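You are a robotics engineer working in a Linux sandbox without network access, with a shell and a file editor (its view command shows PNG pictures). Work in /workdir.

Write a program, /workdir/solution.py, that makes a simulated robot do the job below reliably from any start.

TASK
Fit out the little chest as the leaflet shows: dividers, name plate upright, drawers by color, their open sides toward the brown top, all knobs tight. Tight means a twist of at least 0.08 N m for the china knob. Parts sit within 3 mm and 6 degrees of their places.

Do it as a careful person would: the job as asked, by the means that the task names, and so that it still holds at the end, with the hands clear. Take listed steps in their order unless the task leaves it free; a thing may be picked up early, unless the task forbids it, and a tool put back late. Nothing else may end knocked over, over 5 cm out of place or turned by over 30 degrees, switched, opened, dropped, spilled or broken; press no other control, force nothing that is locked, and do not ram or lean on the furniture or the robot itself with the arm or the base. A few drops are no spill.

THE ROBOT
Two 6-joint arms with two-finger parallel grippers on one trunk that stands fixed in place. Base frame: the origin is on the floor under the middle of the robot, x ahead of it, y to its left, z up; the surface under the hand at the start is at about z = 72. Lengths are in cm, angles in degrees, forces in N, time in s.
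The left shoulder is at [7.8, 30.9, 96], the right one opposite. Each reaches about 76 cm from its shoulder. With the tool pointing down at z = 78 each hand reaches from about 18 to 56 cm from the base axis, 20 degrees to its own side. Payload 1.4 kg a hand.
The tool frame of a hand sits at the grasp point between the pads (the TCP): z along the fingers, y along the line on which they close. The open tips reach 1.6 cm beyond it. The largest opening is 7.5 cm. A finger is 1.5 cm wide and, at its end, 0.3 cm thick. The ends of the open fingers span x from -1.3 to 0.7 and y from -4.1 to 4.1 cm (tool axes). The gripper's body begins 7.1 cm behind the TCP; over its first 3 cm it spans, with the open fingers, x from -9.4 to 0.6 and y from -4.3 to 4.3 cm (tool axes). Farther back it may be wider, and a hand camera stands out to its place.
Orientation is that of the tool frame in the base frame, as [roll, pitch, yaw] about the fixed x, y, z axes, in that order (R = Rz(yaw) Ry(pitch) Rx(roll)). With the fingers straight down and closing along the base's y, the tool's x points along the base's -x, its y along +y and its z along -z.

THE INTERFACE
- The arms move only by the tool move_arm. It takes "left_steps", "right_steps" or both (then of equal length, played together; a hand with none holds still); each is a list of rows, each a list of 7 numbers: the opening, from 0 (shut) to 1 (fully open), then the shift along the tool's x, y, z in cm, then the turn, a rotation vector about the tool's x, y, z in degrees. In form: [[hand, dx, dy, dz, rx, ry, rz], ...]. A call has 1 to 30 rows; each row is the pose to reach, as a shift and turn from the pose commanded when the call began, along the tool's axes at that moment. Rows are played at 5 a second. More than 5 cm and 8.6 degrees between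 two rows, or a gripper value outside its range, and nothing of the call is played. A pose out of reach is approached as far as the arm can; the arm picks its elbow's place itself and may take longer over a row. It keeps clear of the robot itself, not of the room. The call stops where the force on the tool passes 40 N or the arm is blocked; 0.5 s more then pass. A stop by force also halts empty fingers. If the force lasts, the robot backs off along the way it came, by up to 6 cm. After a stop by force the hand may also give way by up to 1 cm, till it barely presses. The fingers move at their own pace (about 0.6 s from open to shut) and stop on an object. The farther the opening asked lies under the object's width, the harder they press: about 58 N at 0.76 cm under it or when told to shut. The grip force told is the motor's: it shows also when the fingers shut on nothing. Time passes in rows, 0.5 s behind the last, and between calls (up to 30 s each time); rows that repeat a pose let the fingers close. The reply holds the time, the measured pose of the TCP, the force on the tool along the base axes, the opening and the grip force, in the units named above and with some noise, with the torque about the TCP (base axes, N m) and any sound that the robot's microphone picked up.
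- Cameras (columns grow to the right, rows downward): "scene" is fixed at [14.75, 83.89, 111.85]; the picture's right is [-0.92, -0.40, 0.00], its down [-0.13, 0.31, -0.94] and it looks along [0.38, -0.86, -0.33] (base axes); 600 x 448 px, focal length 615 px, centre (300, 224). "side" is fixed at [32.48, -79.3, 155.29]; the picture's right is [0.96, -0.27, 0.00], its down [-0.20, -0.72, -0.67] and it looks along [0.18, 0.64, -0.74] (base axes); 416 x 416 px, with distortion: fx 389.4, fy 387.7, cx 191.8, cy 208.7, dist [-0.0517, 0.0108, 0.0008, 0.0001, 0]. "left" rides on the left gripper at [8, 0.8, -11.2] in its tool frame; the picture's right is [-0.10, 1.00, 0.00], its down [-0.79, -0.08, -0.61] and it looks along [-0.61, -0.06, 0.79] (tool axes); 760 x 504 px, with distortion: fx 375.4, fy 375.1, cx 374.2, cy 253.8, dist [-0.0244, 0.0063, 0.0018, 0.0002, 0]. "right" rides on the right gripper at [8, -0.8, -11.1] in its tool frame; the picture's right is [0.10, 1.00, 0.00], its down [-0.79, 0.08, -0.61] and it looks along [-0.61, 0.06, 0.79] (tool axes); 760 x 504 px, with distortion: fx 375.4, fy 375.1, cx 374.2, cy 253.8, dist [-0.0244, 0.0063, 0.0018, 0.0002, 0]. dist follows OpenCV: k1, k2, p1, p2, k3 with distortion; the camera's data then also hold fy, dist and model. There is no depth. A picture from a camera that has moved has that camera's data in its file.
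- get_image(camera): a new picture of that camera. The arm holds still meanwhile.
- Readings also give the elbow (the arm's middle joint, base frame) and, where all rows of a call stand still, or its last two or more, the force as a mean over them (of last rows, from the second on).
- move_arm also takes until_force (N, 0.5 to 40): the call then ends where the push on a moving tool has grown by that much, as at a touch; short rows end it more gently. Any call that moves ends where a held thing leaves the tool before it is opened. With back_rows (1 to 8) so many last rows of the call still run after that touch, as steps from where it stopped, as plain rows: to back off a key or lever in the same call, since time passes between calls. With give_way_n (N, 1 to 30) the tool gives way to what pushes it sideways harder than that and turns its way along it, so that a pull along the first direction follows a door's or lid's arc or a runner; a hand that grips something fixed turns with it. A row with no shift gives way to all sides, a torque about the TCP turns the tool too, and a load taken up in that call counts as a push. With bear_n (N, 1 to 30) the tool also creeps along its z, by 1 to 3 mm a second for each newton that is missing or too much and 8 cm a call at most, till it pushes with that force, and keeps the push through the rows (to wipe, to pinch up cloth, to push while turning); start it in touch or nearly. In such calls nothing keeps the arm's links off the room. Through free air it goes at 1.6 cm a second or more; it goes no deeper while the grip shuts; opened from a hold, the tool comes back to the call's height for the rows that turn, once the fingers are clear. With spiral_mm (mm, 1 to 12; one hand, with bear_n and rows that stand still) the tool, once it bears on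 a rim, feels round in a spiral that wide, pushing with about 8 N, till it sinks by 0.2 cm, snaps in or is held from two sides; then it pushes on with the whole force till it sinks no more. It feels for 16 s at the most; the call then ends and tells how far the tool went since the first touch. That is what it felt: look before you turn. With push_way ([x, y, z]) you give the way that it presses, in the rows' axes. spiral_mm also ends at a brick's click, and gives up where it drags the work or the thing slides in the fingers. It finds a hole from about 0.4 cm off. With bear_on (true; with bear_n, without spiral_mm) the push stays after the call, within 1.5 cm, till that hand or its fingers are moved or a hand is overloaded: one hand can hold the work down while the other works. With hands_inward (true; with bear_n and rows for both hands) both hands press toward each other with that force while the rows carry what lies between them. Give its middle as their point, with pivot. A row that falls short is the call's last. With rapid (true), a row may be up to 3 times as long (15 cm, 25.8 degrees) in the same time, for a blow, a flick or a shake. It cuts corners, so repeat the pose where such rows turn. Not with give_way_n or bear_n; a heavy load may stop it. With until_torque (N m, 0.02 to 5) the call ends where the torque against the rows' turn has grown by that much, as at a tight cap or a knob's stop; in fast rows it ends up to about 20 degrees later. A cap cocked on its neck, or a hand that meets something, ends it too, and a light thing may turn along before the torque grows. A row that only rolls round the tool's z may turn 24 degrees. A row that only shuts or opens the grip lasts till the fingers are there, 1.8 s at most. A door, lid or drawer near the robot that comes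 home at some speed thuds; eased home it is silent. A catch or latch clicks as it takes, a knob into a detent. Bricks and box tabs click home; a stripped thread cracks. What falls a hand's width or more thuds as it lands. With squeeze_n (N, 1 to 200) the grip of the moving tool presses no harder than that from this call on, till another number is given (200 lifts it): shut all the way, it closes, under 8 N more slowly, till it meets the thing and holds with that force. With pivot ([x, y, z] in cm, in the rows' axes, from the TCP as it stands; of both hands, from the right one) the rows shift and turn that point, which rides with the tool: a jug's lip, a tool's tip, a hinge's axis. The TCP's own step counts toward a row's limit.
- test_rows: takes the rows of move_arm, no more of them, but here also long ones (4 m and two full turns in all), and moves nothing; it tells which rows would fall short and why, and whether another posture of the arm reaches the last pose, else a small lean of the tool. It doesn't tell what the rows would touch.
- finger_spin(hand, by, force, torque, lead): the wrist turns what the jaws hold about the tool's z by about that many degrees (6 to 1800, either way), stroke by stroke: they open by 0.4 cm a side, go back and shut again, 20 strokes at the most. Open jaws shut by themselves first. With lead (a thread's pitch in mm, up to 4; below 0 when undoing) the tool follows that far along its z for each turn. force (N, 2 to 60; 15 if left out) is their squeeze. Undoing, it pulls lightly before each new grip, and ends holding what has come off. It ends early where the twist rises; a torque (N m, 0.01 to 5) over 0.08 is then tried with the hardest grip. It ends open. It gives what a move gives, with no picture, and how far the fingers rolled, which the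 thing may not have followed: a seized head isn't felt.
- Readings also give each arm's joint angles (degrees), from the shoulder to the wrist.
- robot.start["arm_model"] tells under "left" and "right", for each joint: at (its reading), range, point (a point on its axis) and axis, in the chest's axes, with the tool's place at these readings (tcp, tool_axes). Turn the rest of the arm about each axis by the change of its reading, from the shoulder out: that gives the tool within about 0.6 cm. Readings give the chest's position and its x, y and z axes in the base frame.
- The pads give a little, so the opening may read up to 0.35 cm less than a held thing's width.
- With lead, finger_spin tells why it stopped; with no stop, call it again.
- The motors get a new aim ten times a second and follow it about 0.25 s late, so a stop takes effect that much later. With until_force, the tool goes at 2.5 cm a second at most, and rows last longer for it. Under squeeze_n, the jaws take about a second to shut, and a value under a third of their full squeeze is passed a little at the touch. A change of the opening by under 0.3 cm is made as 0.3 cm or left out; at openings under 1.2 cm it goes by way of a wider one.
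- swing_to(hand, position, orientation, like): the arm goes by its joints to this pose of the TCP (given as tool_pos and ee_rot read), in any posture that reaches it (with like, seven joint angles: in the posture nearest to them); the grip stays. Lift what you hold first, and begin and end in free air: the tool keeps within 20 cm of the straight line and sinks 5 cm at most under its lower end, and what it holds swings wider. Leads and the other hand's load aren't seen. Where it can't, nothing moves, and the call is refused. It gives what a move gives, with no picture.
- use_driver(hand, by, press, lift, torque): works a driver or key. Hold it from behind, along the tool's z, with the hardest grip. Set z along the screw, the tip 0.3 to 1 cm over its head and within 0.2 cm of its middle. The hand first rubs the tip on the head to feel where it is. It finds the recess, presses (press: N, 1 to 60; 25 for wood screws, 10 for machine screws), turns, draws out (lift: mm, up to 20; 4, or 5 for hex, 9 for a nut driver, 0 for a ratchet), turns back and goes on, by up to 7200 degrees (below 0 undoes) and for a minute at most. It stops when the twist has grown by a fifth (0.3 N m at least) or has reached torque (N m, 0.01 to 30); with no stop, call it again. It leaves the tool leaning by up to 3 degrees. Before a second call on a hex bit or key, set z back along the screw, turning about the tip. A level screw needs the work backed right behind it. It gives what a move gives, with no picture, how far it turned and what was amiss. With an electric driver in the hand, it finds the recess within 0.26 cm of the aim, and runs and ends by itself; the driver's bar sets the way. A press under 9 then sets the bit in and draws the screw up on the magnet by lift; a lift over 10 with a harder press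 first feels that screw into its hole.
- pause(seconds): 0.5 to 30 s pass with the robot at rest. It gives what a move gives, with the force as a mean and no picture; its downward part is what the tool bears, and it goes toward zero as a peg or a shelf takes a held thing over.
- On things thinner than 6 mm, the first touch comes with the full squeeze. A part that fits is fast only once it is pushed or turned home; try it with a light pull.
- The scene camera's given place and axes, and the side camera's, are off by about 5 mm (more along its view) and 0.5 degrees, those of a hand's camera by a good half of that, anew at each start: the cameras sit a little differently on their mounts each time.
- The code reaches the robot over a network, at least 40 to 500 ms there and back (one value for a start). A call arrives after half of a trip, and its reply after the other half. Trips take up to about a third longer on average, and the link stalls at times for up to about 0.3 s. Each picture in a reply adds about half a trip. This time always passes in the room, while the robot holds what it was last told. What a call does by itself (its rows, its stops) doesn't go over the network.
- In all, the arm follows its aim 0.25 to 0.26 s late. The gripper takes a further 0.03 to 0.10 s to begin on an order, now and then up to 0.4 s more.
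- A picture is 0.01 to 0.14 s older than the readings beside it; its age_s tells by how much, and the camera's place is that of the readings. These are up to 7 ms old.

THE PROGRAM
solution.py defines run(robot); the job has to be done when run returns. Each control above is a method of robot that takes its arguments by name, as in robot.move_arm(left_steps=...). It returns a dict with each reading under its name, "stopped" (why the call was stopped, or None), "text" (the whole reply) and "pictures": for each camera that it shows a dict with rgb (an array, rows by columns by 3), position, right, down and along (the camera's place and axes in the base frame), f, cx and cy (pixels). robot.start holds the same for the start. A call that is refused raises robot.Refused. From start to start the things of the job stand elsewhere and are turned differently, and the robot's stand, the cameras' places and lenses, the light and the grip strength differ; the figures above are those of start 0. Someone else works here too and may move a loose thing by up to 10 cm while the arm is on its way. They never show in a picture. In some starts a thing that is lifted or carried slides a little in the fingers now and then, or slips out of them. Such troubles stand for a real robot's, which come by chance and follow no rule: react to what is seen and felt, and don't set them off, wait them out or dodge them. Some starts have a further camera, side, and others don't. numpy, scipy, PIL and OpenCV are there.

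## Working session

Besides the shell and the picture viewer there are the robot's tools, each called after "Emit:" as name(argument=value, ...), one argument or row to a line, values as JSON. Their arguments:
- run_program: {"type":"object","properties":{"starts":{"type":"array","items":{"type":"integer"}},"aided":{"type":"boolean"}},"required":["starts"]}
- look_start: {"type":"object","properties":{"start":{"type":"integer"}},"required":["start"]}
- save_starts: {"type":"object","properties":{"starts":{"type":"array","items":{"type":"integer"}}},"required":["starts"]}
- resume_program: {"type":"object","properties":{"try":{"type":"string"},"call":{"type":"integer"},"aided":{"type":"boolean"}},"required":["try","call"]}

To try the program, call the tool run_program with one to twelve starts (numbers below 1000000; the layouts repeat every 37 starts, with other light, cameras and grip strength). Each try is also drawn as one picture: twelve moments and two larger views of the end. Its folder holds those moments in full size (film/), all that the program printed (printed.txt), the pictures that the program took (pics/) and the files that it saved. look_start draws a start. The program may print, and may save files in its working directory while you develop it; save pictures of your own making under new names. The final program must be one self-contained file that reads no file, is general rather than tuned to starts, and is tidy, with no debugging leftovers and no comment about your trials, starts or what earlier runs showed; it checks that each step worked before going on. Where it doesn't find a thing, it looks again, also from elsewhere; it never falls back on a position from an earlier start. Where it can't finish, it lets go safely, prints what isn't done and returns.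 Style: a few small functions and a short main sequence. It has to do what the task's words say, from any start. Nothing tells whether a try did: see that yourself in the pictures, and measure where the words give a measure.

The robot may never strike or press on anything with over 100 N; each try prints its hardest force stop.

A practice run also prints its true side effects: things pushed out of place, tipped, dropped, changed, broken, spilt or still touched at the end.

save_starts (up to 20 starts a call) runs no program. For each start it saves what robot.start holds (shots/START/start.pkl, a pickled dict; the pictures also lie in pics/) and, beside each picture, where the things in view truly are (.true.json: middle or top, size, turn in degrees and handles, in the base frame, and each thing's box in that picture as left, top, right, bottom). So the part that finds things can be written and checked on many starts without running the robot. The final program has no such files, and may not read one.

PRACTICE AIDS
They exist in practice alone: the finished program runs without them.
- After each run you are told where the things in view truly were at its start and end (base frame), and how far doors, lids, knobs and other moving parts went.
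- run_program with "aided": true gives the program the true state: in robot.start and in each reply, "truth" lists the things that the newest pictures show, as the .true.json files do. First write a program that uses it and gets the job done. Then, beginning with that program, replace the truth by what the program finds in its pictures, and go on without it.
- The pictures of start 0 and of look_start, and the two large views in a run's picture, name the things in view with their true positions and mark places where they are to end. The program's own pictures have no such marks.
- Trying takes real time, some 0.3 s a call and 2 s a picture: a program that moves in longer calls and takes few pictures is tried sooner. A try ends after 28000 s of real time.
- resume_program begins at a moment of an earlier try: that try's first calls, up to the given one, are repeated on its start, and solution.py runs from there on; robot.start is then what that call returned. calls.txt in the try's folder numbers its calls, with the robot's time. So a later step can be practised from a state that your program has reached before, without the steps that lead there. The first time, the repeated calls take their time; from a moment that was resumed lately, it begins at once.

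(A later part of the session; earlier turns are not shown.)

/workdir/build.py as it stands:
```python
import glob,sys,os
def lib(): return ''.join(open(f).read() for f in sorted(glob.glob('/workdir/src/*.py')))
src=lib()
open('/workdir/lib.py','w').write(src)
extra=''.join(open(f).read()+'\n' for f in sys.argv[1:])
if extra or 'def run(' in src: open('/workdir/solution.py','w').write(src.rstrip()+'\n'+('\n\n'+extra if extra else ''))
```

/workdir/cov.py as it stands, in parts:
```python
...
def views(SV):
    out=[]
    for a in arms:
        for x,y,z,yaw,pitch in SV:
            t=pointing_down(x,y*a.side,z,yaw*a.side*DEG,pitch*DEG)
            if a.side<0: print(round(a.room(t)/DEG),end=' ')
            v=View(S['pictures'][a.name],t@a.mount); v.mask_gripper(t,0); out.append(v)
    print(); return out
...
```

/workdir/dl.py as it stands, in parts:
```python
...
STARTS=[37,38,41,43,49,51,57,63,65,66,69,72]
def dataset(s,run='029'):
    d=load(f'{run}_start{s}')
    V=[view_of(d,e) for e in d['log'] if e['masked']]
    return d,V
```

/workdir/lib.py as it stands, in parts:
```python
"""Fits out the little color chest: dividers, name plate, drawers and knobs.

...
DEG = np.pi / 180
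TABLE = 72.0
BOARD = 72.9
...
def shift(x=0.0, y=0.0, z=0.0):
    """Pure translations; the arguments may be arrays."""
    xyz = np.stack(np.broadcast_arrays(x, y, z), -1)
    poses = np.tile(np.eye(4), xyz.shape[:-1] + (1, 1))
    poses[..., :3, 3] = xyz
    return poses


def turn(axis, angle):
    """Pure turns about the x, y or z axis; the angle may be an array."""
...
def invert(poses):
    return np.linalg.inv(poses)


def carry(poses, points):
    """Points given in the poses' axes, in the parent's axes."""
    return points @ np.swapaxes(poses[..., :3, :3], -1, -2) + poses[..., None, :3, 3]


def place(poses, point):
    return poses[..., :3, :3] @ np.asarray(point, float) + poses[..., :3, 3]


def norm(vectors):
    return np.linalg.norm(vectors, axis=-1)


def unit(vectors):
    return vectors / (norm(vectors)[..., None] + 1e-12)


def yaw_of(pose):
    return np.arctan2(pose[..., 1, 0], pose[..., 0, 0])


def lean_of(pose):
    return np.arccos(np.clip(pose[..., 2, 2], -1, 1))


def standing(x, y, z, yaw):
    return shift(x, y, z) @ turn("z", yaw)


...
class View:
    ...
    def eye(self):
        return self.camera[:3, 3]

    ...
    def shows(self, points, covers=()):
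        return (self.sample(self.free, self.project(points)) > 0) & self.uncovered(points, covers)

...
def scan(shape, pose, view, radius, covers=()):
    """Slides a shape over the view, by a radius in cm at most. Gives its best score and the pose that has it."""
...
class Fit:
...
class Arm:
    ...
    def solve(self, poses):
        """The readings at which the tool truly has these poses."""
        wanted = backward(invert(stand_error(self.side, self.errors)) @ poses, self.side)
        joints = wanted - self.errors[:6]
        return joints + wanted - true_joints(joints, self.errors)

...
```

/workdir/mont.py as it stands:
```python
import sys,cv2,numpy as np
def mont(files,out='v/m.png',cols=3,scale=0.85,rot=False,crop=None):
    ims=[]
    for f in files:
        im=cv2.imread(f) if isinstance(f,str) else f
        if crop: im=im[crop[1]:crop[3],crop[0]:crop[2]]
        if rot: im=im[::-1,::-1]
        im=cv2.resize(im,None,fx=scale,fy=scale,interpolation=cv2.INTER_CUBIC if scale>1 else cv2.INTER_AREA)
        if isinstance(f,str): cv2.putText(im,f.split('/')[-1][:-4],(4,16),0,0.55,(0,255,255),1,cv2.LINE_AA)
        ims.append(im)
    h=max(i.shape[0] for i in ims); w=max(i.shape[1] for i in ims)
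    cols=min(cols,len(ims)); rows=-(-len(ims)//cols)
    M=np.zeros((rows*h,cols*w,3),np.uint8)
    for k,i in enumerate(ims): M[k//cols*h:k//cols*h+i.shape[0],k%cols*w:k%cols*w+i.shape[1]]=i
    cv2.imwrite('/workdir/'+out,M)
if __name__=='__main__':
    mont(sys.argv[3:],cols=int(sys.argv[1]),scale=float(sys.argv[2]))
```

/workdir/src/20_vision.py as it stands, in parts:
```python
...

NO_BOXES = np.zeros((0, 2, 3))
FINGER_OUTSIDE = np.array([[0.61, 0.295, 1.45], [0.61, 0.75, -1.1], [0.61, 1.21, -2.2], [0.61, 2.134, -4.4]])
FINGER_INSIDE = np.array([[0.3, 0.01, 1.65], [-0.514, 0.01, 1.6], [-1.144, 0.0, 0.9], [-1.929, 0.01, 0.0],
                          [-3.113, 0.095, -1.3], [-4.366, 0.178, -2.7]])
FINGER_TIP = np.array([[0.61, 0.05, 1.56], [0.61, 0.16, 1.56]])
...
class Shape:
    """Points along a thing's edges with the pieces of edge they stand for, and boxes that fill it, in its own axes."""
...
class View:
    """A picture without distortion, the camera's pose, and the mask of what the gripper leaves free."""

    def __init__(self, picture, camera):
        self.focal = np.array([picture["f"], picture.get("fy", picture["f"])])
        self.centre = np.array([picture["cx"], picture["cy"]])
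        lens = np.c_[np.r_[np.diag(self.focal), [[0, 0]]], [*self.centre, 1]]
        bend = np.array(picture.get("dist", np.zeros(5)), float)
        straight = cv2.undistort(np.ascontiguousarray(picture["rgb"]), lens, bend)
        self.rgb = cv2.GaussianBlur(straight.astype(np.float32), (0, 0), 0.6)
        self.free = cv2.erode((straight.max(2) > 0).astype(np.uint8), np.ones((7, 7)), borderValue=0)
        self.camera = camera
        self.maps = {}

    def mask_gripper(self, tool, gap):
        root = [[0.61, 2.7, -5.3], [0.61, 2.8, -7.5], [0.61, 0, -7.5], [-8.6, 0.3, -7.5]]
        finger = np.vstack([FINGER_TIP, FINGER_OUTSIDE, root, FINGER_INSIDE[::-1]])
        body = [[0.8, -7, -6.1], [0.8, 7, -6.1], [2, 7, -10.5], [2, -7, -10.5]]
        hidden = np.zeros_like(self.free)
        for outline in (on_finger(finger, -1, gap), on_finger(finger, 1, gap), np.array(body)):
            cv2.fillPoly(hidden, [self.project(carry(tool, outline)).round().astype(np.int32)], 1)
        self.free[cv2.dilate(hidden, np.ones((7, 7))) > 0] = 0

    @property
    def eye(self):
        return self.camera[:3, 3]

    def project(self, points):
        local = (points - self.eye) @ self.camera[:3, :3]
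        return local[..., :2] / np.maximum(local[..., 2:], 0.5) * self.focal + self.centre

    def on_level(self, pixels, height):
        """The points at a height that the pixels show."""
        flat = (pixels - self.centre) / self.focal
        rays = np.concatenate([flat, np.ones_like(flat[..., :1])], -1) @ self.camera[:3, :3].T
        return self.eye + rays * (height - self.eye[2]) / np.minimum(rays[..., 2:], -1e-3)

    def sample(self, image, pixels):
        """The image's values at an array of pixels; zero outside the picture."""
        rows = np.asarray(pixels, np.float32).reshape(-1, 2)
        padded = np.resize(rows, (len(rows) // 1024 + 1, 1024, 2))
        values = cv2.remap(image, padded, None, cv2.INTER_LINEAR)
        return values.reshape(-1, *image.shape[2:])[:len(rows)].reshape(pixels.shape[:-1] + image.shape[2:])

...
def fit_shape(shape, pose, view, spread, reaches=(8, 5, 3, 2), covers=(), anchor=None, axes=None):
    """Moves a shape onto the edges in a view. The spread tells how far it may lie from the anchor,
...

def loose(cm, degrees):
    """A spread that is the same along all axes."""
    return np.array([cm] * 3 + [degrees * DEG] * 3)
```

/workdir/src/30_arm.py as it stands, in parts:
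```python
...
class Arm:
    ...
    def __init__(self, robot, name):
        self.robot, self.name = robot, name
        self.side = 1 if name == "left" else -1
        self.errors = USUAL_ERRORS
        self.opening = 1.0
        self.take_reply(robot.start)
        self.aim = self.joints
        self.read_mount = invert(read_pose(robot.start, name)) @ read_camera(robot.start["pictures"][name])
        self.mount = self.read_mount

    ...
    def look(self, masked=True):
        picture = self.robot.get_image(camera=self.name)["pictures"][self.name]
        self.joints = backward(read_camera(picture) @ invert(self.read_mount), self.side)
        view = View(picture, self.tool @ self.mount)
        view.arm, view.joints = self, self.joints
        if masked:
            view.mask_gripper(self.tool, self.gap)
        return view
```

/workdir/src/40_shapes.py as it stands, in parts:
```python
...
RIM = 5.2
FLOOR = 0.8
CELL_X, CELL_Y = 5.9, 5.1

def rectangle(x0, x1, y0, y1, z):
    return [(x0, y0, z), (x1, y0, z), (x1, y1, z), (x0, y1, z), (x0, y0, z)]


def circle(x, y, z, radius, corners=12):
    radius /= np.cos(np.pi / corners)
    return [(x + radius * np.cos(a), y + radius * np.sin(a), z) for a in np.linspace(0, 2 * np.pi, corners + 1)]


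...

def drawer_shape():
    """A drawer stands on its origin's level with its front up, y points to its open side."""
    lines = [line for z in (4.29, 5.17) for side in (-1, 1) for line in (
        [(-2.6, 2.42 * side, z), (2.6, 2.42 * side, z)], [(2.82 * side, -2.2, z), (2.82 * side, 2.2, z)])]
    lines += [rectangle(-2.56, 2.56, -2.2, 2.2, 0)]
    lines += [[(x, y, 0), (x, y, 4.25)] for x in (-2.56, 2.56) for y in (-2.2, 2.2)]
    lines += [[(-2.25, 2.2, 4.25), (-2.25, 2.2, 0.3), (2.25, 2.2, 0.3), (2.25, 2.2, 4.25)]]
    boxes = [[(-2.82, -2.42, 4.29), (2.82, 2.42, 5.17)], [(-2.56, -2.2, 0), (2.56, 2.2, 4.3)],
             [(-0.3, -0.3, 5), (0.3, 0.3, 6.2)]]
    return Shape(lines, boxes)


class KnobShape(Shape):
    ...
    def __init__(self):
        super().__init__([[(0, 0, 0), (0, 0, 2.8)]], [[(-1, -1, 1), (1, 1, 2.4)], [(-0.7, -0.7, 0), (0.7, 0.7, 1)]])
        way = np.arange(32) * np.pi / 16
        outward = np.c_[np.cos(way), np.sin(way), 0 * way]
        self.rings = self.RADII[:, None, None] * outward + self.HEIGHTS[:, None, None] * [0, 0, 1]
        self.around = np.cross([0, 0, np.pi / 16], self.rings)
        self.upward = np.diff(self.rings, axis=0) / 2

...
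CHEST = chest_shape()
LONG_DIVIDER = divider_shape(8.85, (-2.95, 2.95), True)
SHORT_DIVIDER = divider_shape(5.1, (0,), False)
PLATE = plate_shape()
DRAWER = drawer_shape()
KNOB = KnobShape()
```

```bash
cd /workdir && python - <<'EOF'
s=open('src/20_vision.py').read()
s=s.replace('''    def __init__(self, picture, camera):
''','''    def __init__(self, picture, camera, white=0.0):
''').replace('''        self.camera = camera
        self.maps = {}
''','''        self.camera, self.white = camera, white
        self.maps = {}
''').replace('''    def project(self, points):
''','''    @property
    def colors(self):
        """Brightness, redness and yellowness on a log scale, as against the table's."""
        return np.log(self.rgb + 8) @ COLOR_AXES - np.float32(self.white)

    def likeness(self, paint):
        """How like the paint each pixel is, from 0 to 1."""
        return np.exp(-0.5 * np.square((self.colors - np.float32(paint)) / PAINT_SPREAD).sum(2)) * self.free

    def project(self, points):
''').replace('''NO_BOXES = np.zeros((0, 2, 3))
''','''NO_BOXES = np.zeros((0, 2, 3))
COLOR_AXES = np.float32([[1 / 3, 1, 0.5], [1 / 3, -1, 0.5], [1 / 3, 0, -1]])
PAINT_SPREAD = np.float32([0.25, 0.06, 0.08])
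''')
s=s.replace('''def loose(cm, degrees):''','''def table_color(views):
    """The commonest color in the views."""
    colors = np.vstack([(view.colors + view.white)[::4, ::4][view.free[::4, ::4] > 0] for view in views])
    common = np.median(colors, 0)
    for _ in range(6):
        common = colors[norm((colors - common) / PAINT_SPREAD) < 1].mean(0)
    return common


def loose(cm, degrees):''')
open('src/20_vision.py','w').write(s)
s=open('src/30_arm.py').read()
s=s.replace("        self.opening = 1.0\n","        self.opening = 1.0\n        self.white = 0.0\n").replace("View(picture, self.tool @ self.mount)","View(picture, self.tool @ self.mount, self.white)")
open('src/30_arm.py','w').write(s)
s=open('src/40_shapes.py').read()
s=s.replace("    lines += [[(-2.25, 2.2, 4.25), (-2.25, 2.2, 0.3), (2.25, 2.2, 0.3), (2.25, 2.2, 4.25)]]\n","")
open('src/40_shapes.py','w').write(s)
s=open('dl.py').read()
s=s.replace("    return d,V\n","""    H=[e['h'] for e in d['log'] if e['masked']]
    for h in ('left','right'):
        own=[v for v,k in zip(V,H) if k==h]; w=table_color(own)
        for v in own: v.white=w
    return d,V
""")
open('dl.py','w').write(s)
EOF
python build.py; cat > o3.py <<'EOF'
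from dl import *
from mont import mont
CELL=.5
X,Y=np.meshgrid(np.arange(5,85,CELL),np.arange(-70,80,CELL),indexing='ij')
def find_boards(views,size=(28,22)):
    points=np.stack([X,Y,0*X+BOARD],-1)
    wood=sum(v.sample(v.likeness((.1,.09,.25)),v.project(points)) for v in views)/(sum(v.sample(v.free,v.project(points)) for v in views)+.1)
    wood=wood.astype(np.float32)
    u,w=np.meshgrid(*[np.arange(-22,22.1,CELL)]*2,indexing='ij'); yaws=np.arange(0,180,2)*DEG; S=[]
    for yaw in yaws:
        out=np.maximum(abs(u*np.cos(yaw)+w*np.sin(yaw))-size[0]/2,abs(w*np.cos(yaw)-u*np.sin(yaw))-size[1]/2)
        S.append(cv2.filter2D(wood,-1,(np.clip(-out/CELL,-1,1)*(abs(out)<3)).astype(np.float32),borderType=cv2.BORDER_CONSTANT))
    S=np.array(S); B=[]
    for _ in range(2):
        k,i,j=np.unravel_index(S.argmax(),S.shape); B.append(standing(X[i,j],Y[i,j],TABLE,yaws[k])); print(round(S.max()),X[i,j],Y[i,j],k*2,end=' | '); S[:,np.hypot(X-X[i,j],Y-Y[i,j])<22]=0
    print(round(S.max()))
    return B,wood
ims=[]
for s in STARTS:
    d,V=dataset(s); B,wood=find_boards(V)
    im=cv2.cvtColor((wood*255).astype(np.uint8),cv2.COLOR_GRAY2BGR)
    for b in B:
        P=carry(b,np.array(rectangle(-14,14,-11,11,0))); cv2.polylines(im,[np.c_[(P[:,1]+70)/CELL,(P[:,0]-5)/CELL].round().astype(np.int32)],0,(0,0,255))
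    ims.append(im[::-1,::-1].copy())
    if s in (37,63):
        for b in B:
            # size by edges
            for e in ([(-14,-9,.9),(-14,9,.9)],[(14,-9,.9),(14,9,.9)],[(-12,-11,.9),(12,-11,.9)],[(-12,11,.9),(12,11,.9)]):
                r=[]
                for v in V:
                    f=fit_shape(Shape([e]),b,v,np.array([1,1,.01,.001,.001,.02]))
                    if f.quality>.7 and f.count>25: r.append(place(invert(b)@f.pose,np.mean(e,0))[:2])
                print('   ',np.median(r,0) if r else None,len(r),end='')
            print()
mont(ims,cols=3,scale=1.4)
EOF
python -W ignore o3.py
```

```text
493 53.5 23.5 176 | 442 51.5 -37.0 178 | 123
    None 0    [14.18 -0.25] 7    [ -0.19 -10.97] 7    [ 0.19 11.13] 13
    [-13.71  -0.34] 5    [14.26  0.46] 5    [  0.34 -11.24] 15    [-0.2  11.01] 4
505 41.5 -23.0 4 | 363 40.0 38.5 2 | 81
428 37.0 -17.5 4 | 399 35.5 44.0 2 | 68
419 56.5 -27.0 178 | 402 58.5 35.0 176 | 123
493 36.0 43.0 172 | 460 36.5 -17.0 178 | 69
437 46.5 43.5 178 | 429 47.0 -18.0 178 | 69
432 56.5 -26.5 2 | 315 57.0 35.0 4 | 144
473 36.5 -21.5 178 | 421 32.5 40.5 178 | 61
    [-14.11  -0.5 ] 5    [13.97  0.51] 5    [  0.39 -11.03] 13    [-0.39 11.14] 6
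    [-14.26  -0.01] 2    None 0    [  0.03 -10.78] 5    [-0.02 11.11] 4
448 47.0 33.5 178 | 447 46.5 -27.0 178 | 77
464 42.0 -26.5 2 | 433 42.0 33.0 24 | 88
470 48.5 34.0 178 | 433 46.5 -26.5 178 | 77
360 52.5 38.5 4 | 310 51.5 -23.0 176 | 82
```

View /workdir/v/m.png

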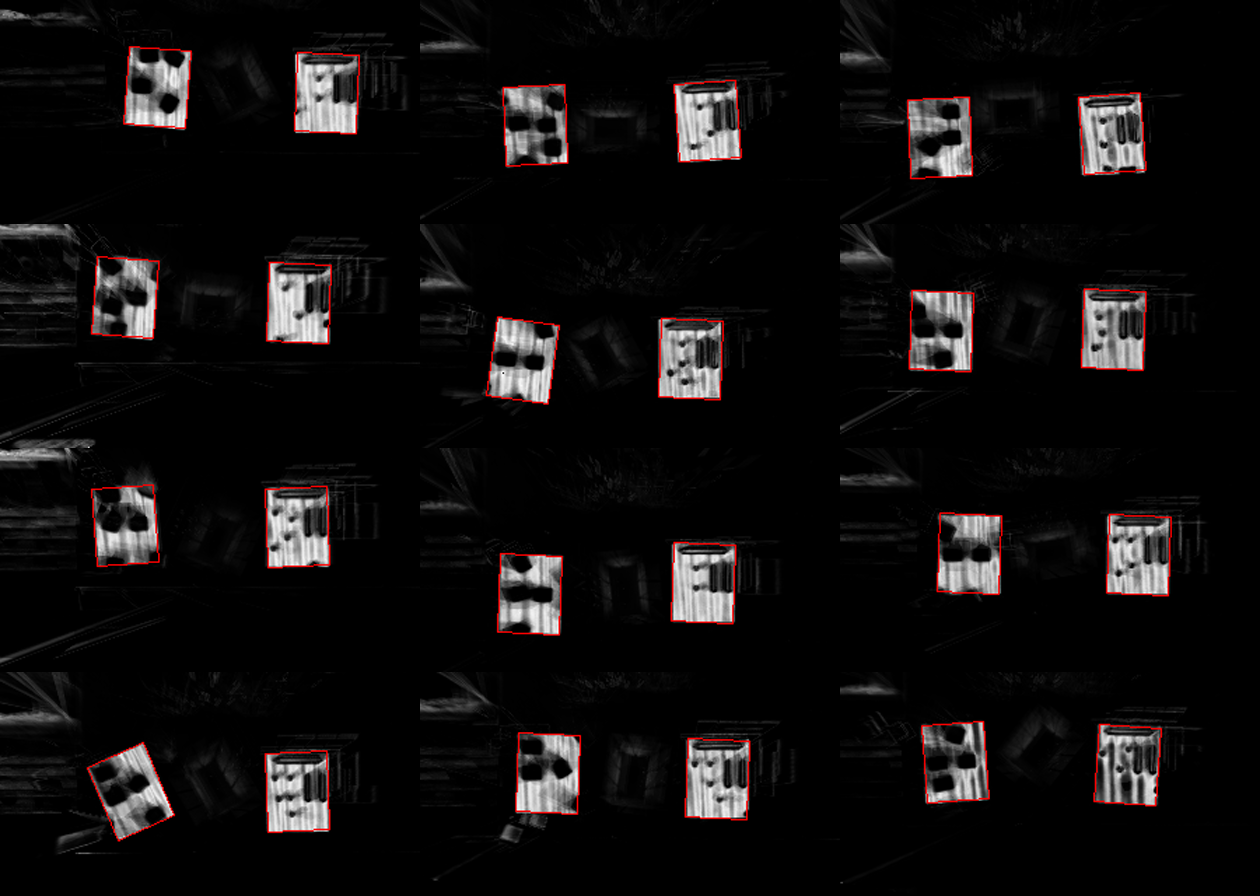

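```bash
cd /workdir && python - <<'EOF'
s=open('src/40_shapes.py').read()
s=s.replace("FLOOR = 0.8\n","FLOOR = 0.6\n")
s=s.replace('''def drawer_shape():
    """A drawer stands on its origin's level with its front up, y points to its open side."""
    lines = [line for z in (4.29, 5.17) for side in (-1, 1) for line in (
        [(-2.6, 2.42 * side, z), (2.6, 2.42 * side, z)], [(2.82 * side, -2.2, z), (2.82 * side, 2.2, z)])]
    lines += [rectangle(-2.56, 2.56, -2.2, 2.2, 0)]
    lines += [[(x, y, 0), (x, y, 4.25)] for x in (-2.56, 2.56) for y in (-2.2, 2.2)]
''','''def drawer_shape(whole):
    """A drawer, or its front alone. It stands on its origin's level with its front up, y points to its open side."""
    lines = [line for z in (4.29, 5.17) for side in (-1, 1) for line in (
        [(-2.6, 2.42 * side, z), (2.6, 2.42 * side, z)], [(2.82 * side, -2.2, z), (2.82 * side, 2.2, z)])]
    if whole:
        lines += [rectangle(-2.56, 2.56, -2.2, 2.2, 0)]
        lines += [[(x, y, 0), (x, y, 4.25)] for x in (-2.56, 2.56) for y in (-2.2, 2.2)]
''').replace("DRAWER = drawer_shape()\n","DRAWER = drawer_shape(True)\nFRONT = drawer_shape(False)\n")
open('src/40_shapes.py','w').write(s)
EOF
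cat > src/45_parts.py <<'EOF'
# ---------------------------------------------------------------- the kinds of parts

@dataclass(eq=False)
class Kind:
    """What like parts share: the point on them that shows their paint, the ways in which they come to rest,
    and the turn about the upright after which they look the same."""
    name: str
    shape: Shape
    paint: tuple
    spot: tuple
    rests: list
    count: int = 1


@dataclass(eq=False)
class Part:
    kind: Kind
    pose: np.ndarray

    @property
    def middle(self):
        return place(self.pose, self.kind.shape.middle)


def tipped(axis, degrees, lift):
    return shift(z=lift) @ turn(axis, degrees * DEG)


def turned(poses, step, end=180):
    """The poses, each turned about the upright in steps of so many degrees."""
    return [turn("z", yaw * DEG) @ pose for pose in poses for yaw in range(0, end, step)]


WOOD = (-0.42, 0.2, 0.43)
BOARD_PAINT = (0.1, 0.09, 0.25)
DRAWER_PAINTS = {"red": (-0.62, 0.78, 0.38), "yellow": (-0.28, 0.19, 0.87), "green": (-0.18, -0.12, 0.09),
                 "pink": (0.1, 0.19, 0.05), "teal": (-0.5, -0.48, -0.38), "grey": (-0.55, -0.03, -0.13)}
DRAWER_RESTS = (turned([np.eye(4)], 10) + turned([tipped("x", 16, 0), tipped("y", 16, 0)], 15, 360)
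                + turned([tipped("x", 87, 2.2), tipped("y", 87, 2.55)], 12, 360))
PLATE_RESTS = turned([np.eye(4)], 10) + turned([tipped("x", 18, 0), tipped("y", 14, 0)], 15, 360)
KNOB_RESTS = [np.eye(4), tipped("x", 180, 2.4)] + turned([tipped("x", 74, 0.7)], 20, 360)

LONG = Kind("long divider", LONG_DIVIDER, WOOD, (0, 0, 3), turned([np.eye(4)], 4))
SHORT = Kind("short divider", SHORT_DIVIDER, WOOD, (0, 0, 3), turned([np.eye(4)], 6), 2)
NAME_PLATE = Kind("name plate", PLATE, (-0.66, -0.03, -0.12), (0, 0, 1), PLATE_RESTS)
DRAWERS = [Kind(color + " drawer", DRAWER, paint, (0, 0, 5), DRAWER_RESTS) for color, paint in DRAWER_PAINTS.items()]
KNOBS = Kind("knob", KNOB, (0.35, -0.04, -0.05), (0, 0, 1.8), KNOB_RESTS, 6)
KINDS = [*DRAWERS, LONG, SHORT, NAME_PLATE, KNOBS]


EOF
cat > src/60_find.py <<'EOF'
# ---------------------------------------------------------------- finding things

STEP = 0.5
MAP_X, MAP_Y = np.meshgrid(np.arange(5, 85, STEP), np.arange(-70, 80, STEP), indexing="ij")
BOARD_HALF = np.array([14, 11])


def mosaics(views, paint, heights):
    """Maps of how like the paint the views show each place, at each of the heights."""
    points = np.stack(np.broadcast_arrays(MAP_X, MAP_Y, np.reshape(heights, (-1, 1, 1))), -1).astype(np.float32)
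    sums = np.zeros(points.shape[:-1] + (2,), np.float32)
    for view in views:
        nearness = (1 + np.square(points - view.eye).sum(-1, keepdims=True) / 30 ** 2) ** -3
        sums += nearness * view.sample(np.dstack([view.likeness(paint), view.free]), view.project(points))
    return sums[..., 0] / (sums[..., 1] + 0.005)


def off_board(board, points):
    """How far outside a board the points lie."""
    return (abs((points[..., :2] - board[:2, 3]) @ board[:2, :2]) - BOARD_HALF).max(-1)


def find_boards(views):
    """The poses of the two boards on which the parts were laid out."""
    wood = np.minimum(2 * mosaics(views, BOARD_PAINT, BOARD)[0], 1)
    around = np.stack(np.meshgrid(*[np.arange(-22, 22.1, STEP)] * 2, indexing="ij"), -1)
    yaws = np.arange(180) * DEG
    outlines = [off_board(turn("z", yaw), around) for yaw in yaws]
    scores = np.array([cv2.filter2D(wood, -1, -np.sin(out.clip(-3, 3) * np.pi / 3)) for out in outlines])
    boards = []
    for _ in range(2):
        way, *cell = np.unravel_index(scores.argmax(), scores.shape)
        boards.append(standing(MAP_X[*cell], MAP_Y[*cell], TABLE, yaws[way]))
        scores[:, np.hypot(MAP_X - MAP_X[*cell], MAP_Y - MAP_Y[*cell]) < 22] = 0
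    return boards


def paint_spots(kind, views):
    """Points at which the views agree in showing the kind's paint, the clearest first."""
    heights = TABLE + np.array([1.5, 2.7, 4.2, 5.7])
    maps = np.array([cv2.GaussianBlur(one, (0, 0), min(kind.shape.radius, 4) * 0.3 / STEP)
                     for one in mosaics(views, kind.paint, heights)])
    best = maps.max(0)
    best -= cv2.blur(best, (int(4 * kind.shape.radius / STEP),) * 2)
    peaks = (best == cv2.dilate(best, np.ones((5, 5)))) & (best > 0.04)
    return np.c_[MAP_X[peaks], MAP_Y[peaks], heights[maps.argmax(0)[peaks]]][np.argsort(-best[peaks])]


def best_views(views, point, radius, covers, count):
    """The views that show most of what lies around the point, and from nearest."""
    around = point + radius * np.array(circle(0, 0, 0, 1, 8) + [(0, 0, 0)] * 4)
    merits = np.array([(view.shows(around, covers).mean() - 0.6) / norm(view.eye - point) ** 2 for view in views])
    return [views[index] for index in np.argsort(-merits)[:count] if merits[index] > 0]


def fit_upright(shape, pose, view, spread, covers, **options):
    """A fit whose spread is given in the room's axes: sideways, in height, in lean and in turn."""
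    spread = np.array(spread)[[0, 0, 1, 2, 2, 3]] * [1, 1, 1, DEG, DEG, DEG]
    return fit_shape(shape, pose, view, spread, covers=covers, axes=shift(*place(pose, shape.middle)), **options)


def merge_fits(shape, fits, views, prior):
    """One pose from a fit in each view: the mean turn, where the lines of sight meet."""
    weights = np.array([max(fit.quality - 0.5, 0.01) ** 2 for fit in fits])
    middles = [place(fit.pose, shape.middle) for fit in fits]
    sights = [unit(middle - view.eye) for middle, view in zip(middles, views)]
    across = [weight * (np.eye(3) - 0.98 * np.outer(sight, sight)) for weight, sight in zip(weights, sights)]
    pull = np.diag([0, 0, 0.03 * weights.sum()])
    middle = np.linalg.solve(sum(across) + pull, sum(map(np.dot, across, middles)) + pull @ place(prior, shape.middle))
    pose = shift(*middle)
    pose[:3, :3] = Rotation.from_matrix([fit.pose[:3, :3] for fit in fits]).mean(weights).as_matrix()
    return pose @ shift(*-shape.middle)


def fit_in_views(shape, pose, views, covers):
    """Fits a shape to all the views at once."""
    for spread in ((0.7, 0.4, 6, 6), (0.4, 0.3, 4, 4)):
        pose = merge_fits(shape, [fit_upright(shape, pose, view, spread, covers) for view in views], views, pose)
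    fits = [fit_upright(shape, pose, view, (0.2, 0.15, 1.5, 1.5), covers, reaches=(4, 3, 2)) for view in views]
    counts = np.array([fit.count for fit in fits]) + 1e-6
    quality = np.average([fit.quality for fit in fits], weights=counts)
    return Fit(pose, quality, counts.sum(), sum(fit.strain for fit in fits))


def recognize(kind, spot, level, views, covers):
    """The best fit of the kind near a spot, in whichever way it rests on the level there."""
    poses = [shift(*spot[:2] - place(rest, kind.spot)[:2], level) @ rest for rest in kind.rests]
    firsts = []
    for view in views[:2]:
        scans = sorted((scan(kind.shape, pose, view, kind.shape.radius * 0.7, covers) for pose in poses),
                       key=lambda found: -found[0])
        fits = [fit_upright(kind.shape, pose, view, (1, 0.4, 8, 8), covers) for _, pose in scans[:8]]
        firsts += sorted(fits, key=lambda fit: -fit.evidence)[:3]
    fits = [fit_in_views(kind.shape, fit.pose, views, covers) for fit in firsts]
    return max(fits, key=lambda fit: fit.evidence, default=Fit(poses[0], 0.0, 0))


EOF
python build.py; cat > o4.py <<'EOF'
from dl import *
import time,sys
from mont import mont
def level(B,p): return BOARD if min(off_board(b,p) for b in B)<0 else TABLE
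def inside(pose,shape,p,m):
    l=place(invert(pose),p); return (l[:2]>shape.boxes[:,0,:2].min(0)-m).all() and (l[:2]<shape.boxes[:,1,:2].max(0)+m).all() and -m-3<l[2]<shape.boxes[:,1,2].max()+m+1
for s in (eval(sys.argv[1]) if len(sys.argv)>1 else STARTS):
    d,V=dataset(s); t0=time.time(); B=find_boards(V); chest=d['chest']; known=[(chest,CHEST)]
    print('start',s,'%.1f'%(time.time()-t0))
    for kind in KINDS:
        t0=time.time(); covers=[(p,sh.boxes) for p,sh in known]
        S=[p for p in paint_spots(kind,V) if not any(inside(q,sh,p,.5 if sh is not CHEST else 1.8) for q,sh in known) and min(off_board(b,p) for b in B)<22][:kind.count*2+3]
        T=[t for t in d['truth'] if kind.name.split()[0] in t['name'].replace('name plate','name')]
        out=[];F=[]
        for p in S:
            if any(inside(f.pose,kind.shape,p,.5) for f in F if f.quality>.65): continue
            vs=best_views(V,p,min(kind.shape.radius,4),covers,4); f=recognize(kind,p,level(B,p),vs,covers); F.append(f)
            m=place(f.pose,kind.shape.middle); t=min(T,key=lambda t:norm(m[:2]-t['centre'][:2])); e=norm(m[:2]-t['centre'][:2])
            out.append(('[q%.2f e%d n%d d%.1f z%.1f l%d/%d y%d]'%(f.quality,f.evidence,len(vs),e,m[2]-t['centre'][2],lean_of(f.pose)/DEG,t['tilt'],((yaw_of(f.pose)/DEG-t['yaw']+90)%180-90)*(kind is not KNOBS)) if e<2 else '%.2f/%d'%(f.quality,f.evidence)))
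        for f in sorted(F,key=lambda f:-f.evidence)[:kind.count]: known.append((f.pose,kind.shape))
        print('  %-6s %.0fs'%(kind.name[:6],time.time()-t0),*out)
EOF
python -W ignore o4.py "[41,49,69]"
```

```text
start 41 0.9
  red dr 1s [q0.90 e281 n4 d0.1 z-0.4 l0/0 y0]
  yellow 4s [q0.92 e178 n4 d0.2 z-0.3 l7/9 y0] 0.41/2 0.44/14 0.39/-5 0.45/16
  green  4s [q0.89 e180 n4 d0.3 z-0.4 l1/0 y0] 0.42/9 0.45/18 0.44/16 0.40/-4
  pink d 4s [q0.84 e192 n4 d0.1 z-0.4 l0/0 y0] 0.51/39 0.46/22 0.57/65 0.49/44
  teal d 2s [q0.89 e137 n4 d0.3 z-0.3 l0/0 y0] 0.38/-8
  grey d 3s 0.82/33 0.26/-19 0.22/-79 0.26/-54 0.37/-11
  long d 4s [q0.90 e414 n4 d0.1 z-0.0 l2/0 y0] [q0.84 e346 n4 d0.2 z-0.0 l1/0 y0] [q0.92 e331 n4 d0.4 z-0.1 l0/0 y0] [q0.88 e327 n4 d0.4 z-0.3 l1/0 y0]
  short  4s 0.68/110 [q0.89 e231 n4 d0.3 z-0.1 l1/0 y0] 0.36/-18 [q0.81 e187 n4 d0.4 z-0.0 l0/0 y0] 0.31/-52 0.37/-14
  name p 3s 0.41/2 0.40/0 0.36/-3 0.61/11 [q0.82 e74 n3 d0.2 z-0.6 l1/0 y0]
  knob   9s [q0.84 e73 n4 d0.4 z0.3 l72/74 y0] 0.83/62 [q0.79 e54 n4 d0.2 z0.2 l1/0 y0] [q0.74 e49 n4 d0.5 z-0.0 l1/0 y0] [q0.81 e75 n4 d0.1 z0.2 l0/0 y0] 0.47/6 [q0.79 e77 n4 d0.1 z0.4 l1/0 y0] 0.34/-5 0.45/6 0.38/-2 0.42/1 0.43/2 0.39/0 0.55/12 0.40/0
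start 49 0.8
  red dr 1s [q0.90 e263 n4 d0.2 z-0.5 l0/0 y0]
  yellow 4s [q0.64 e89 n4 d0.6 z0.3 l87/87 y0] 0.47/25 0.49/33 0.40/-1 0.38/-10
  green  3s [q0.73 e116 n4 d0.1 z-0.3 l12/14 y0] 0.45/19 0.53/41 0.42/5 0.36/-17
  pink d 4s [q0.80 e199 n4 d0.2 z-0.4 l0/0 y0] 0.48/32 0.42/6 0.45/13 0.45/18
  teal d 1s [q0.87 e200 n4 d0.3 z-0.3 l0/0 y0]
  grey d 3s [q0.84 e169 n4 d0.3 z-0.4 l10/12 y0] 0.80/32 0.33/-8 0.38/-7 [q0.82 e151 n4 d0.4 z-0.4 l10/12 y0]
  long d 3s [q0.86 e384 n4 d0.4 z-0.1 l0/0 y0] [q0.80 e277 n4 d0.4 z-0.2 l1/0 y0] [q0.67 e178 n4 d0.3 z-0.0 l1/0 y0]
  short  4s [q0.83 e210 n4 d0.4 z0.0 l3/0 y0] [q0.67 e139 n4 d0.1 z-0.2 l1/0 y0] [q0.71 e144 n4 d0.5 z-0.0 l5/0 y1] 0.34/-20 0.34/-15
  name p 3s 0.77/25 0.21/-4 0.38/-2 0.36/-2 0.57/11
  knob   9s 0.92/69 [q0.79 e77 n4 d0.2 z0.4 l1/0 y0] [q0.73 e45 n4 d0.4 z-0.0 l0/0 y0] [q0.85 e68 n4 d0.3 z0.0 l3/0 y0] 0.47/6 [q0.76 e72 n4 d0.2 z0.5 l8/0 y0] [q0.85 e76 n4 d0.1 z-0.1 l177/180 y0] 0.48/7 0.44/4 0.38/-1 0.26/-11 0.35/-5 0.41/1 0.19/-24 0.46/7
start 69 0.8
  red dr 1s [q0.92 e214 n4 d0.3 z-0.3 l0/0 y0]
  yellow 3s [q0.92 e232 n4 d0.3 z-0.2 l0/0 y0] 0.55/50 0.54/38 0.53/44
  green  4s [q0.83 e187 n4 d0.4 z0.0 l86/87 y0] 0.48/24 0.57/39 0.55/54 0.51/43
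  pink d 4s [q0.79 e176 n4 d0.4 z-0.4 l10/10 y0] 0.54/48 0.53/45 0.58/64 0.52/54
  teal d 3s [q0.91 e215 n4 d0.3 z-0.2 l0/0 y0] 0.50/22 0.27/-33
  grey d 2s [q0.91 e240 n4 d0.4 z-0.4 l13/13 y0] 0.45/6 0.45/4 0.40/0 0.81/30
  long d 4s [q0.90 e383 n4 d0.3 z0.1 l1/0 y0] [q0.74 e273 n4 d0.1 z-0.1 l16/0 y-1] 0.39/-17 0.40/-6
  short  4s 0.78/90 0.80/172 [q0.78 e164 n4 d0.4 z-0.4 l1/0 y0] 0.28/-36 0.41/2 0.34/-20
  name p 3s 0.42/1 0.15/-9 0.43/1 0.40/0 [q0.93 e133 n4 d0.3 z-0.3 l15/14 y0]
  knob   8s 0.80/55 [q0.79 e60 n4 d0.1 z0.3 l0/0 y0] [q0.87 e78 n4 d0.3 z0.2 l72/73 y0] [q0.82 e70 n4 d0.2 z0.3 l0/0 y0] [q0.78 e59 n4 d0.2 z0.3 l0/0 y0] [q0.89 e69 n4 d0.3 z0.2 l4/0 y0] 0.53/3 0.16/-3 0.44/0 0.31/-6 0.54/10 0.22/-11 0.49/6 0.47/3 0.38/-2
```

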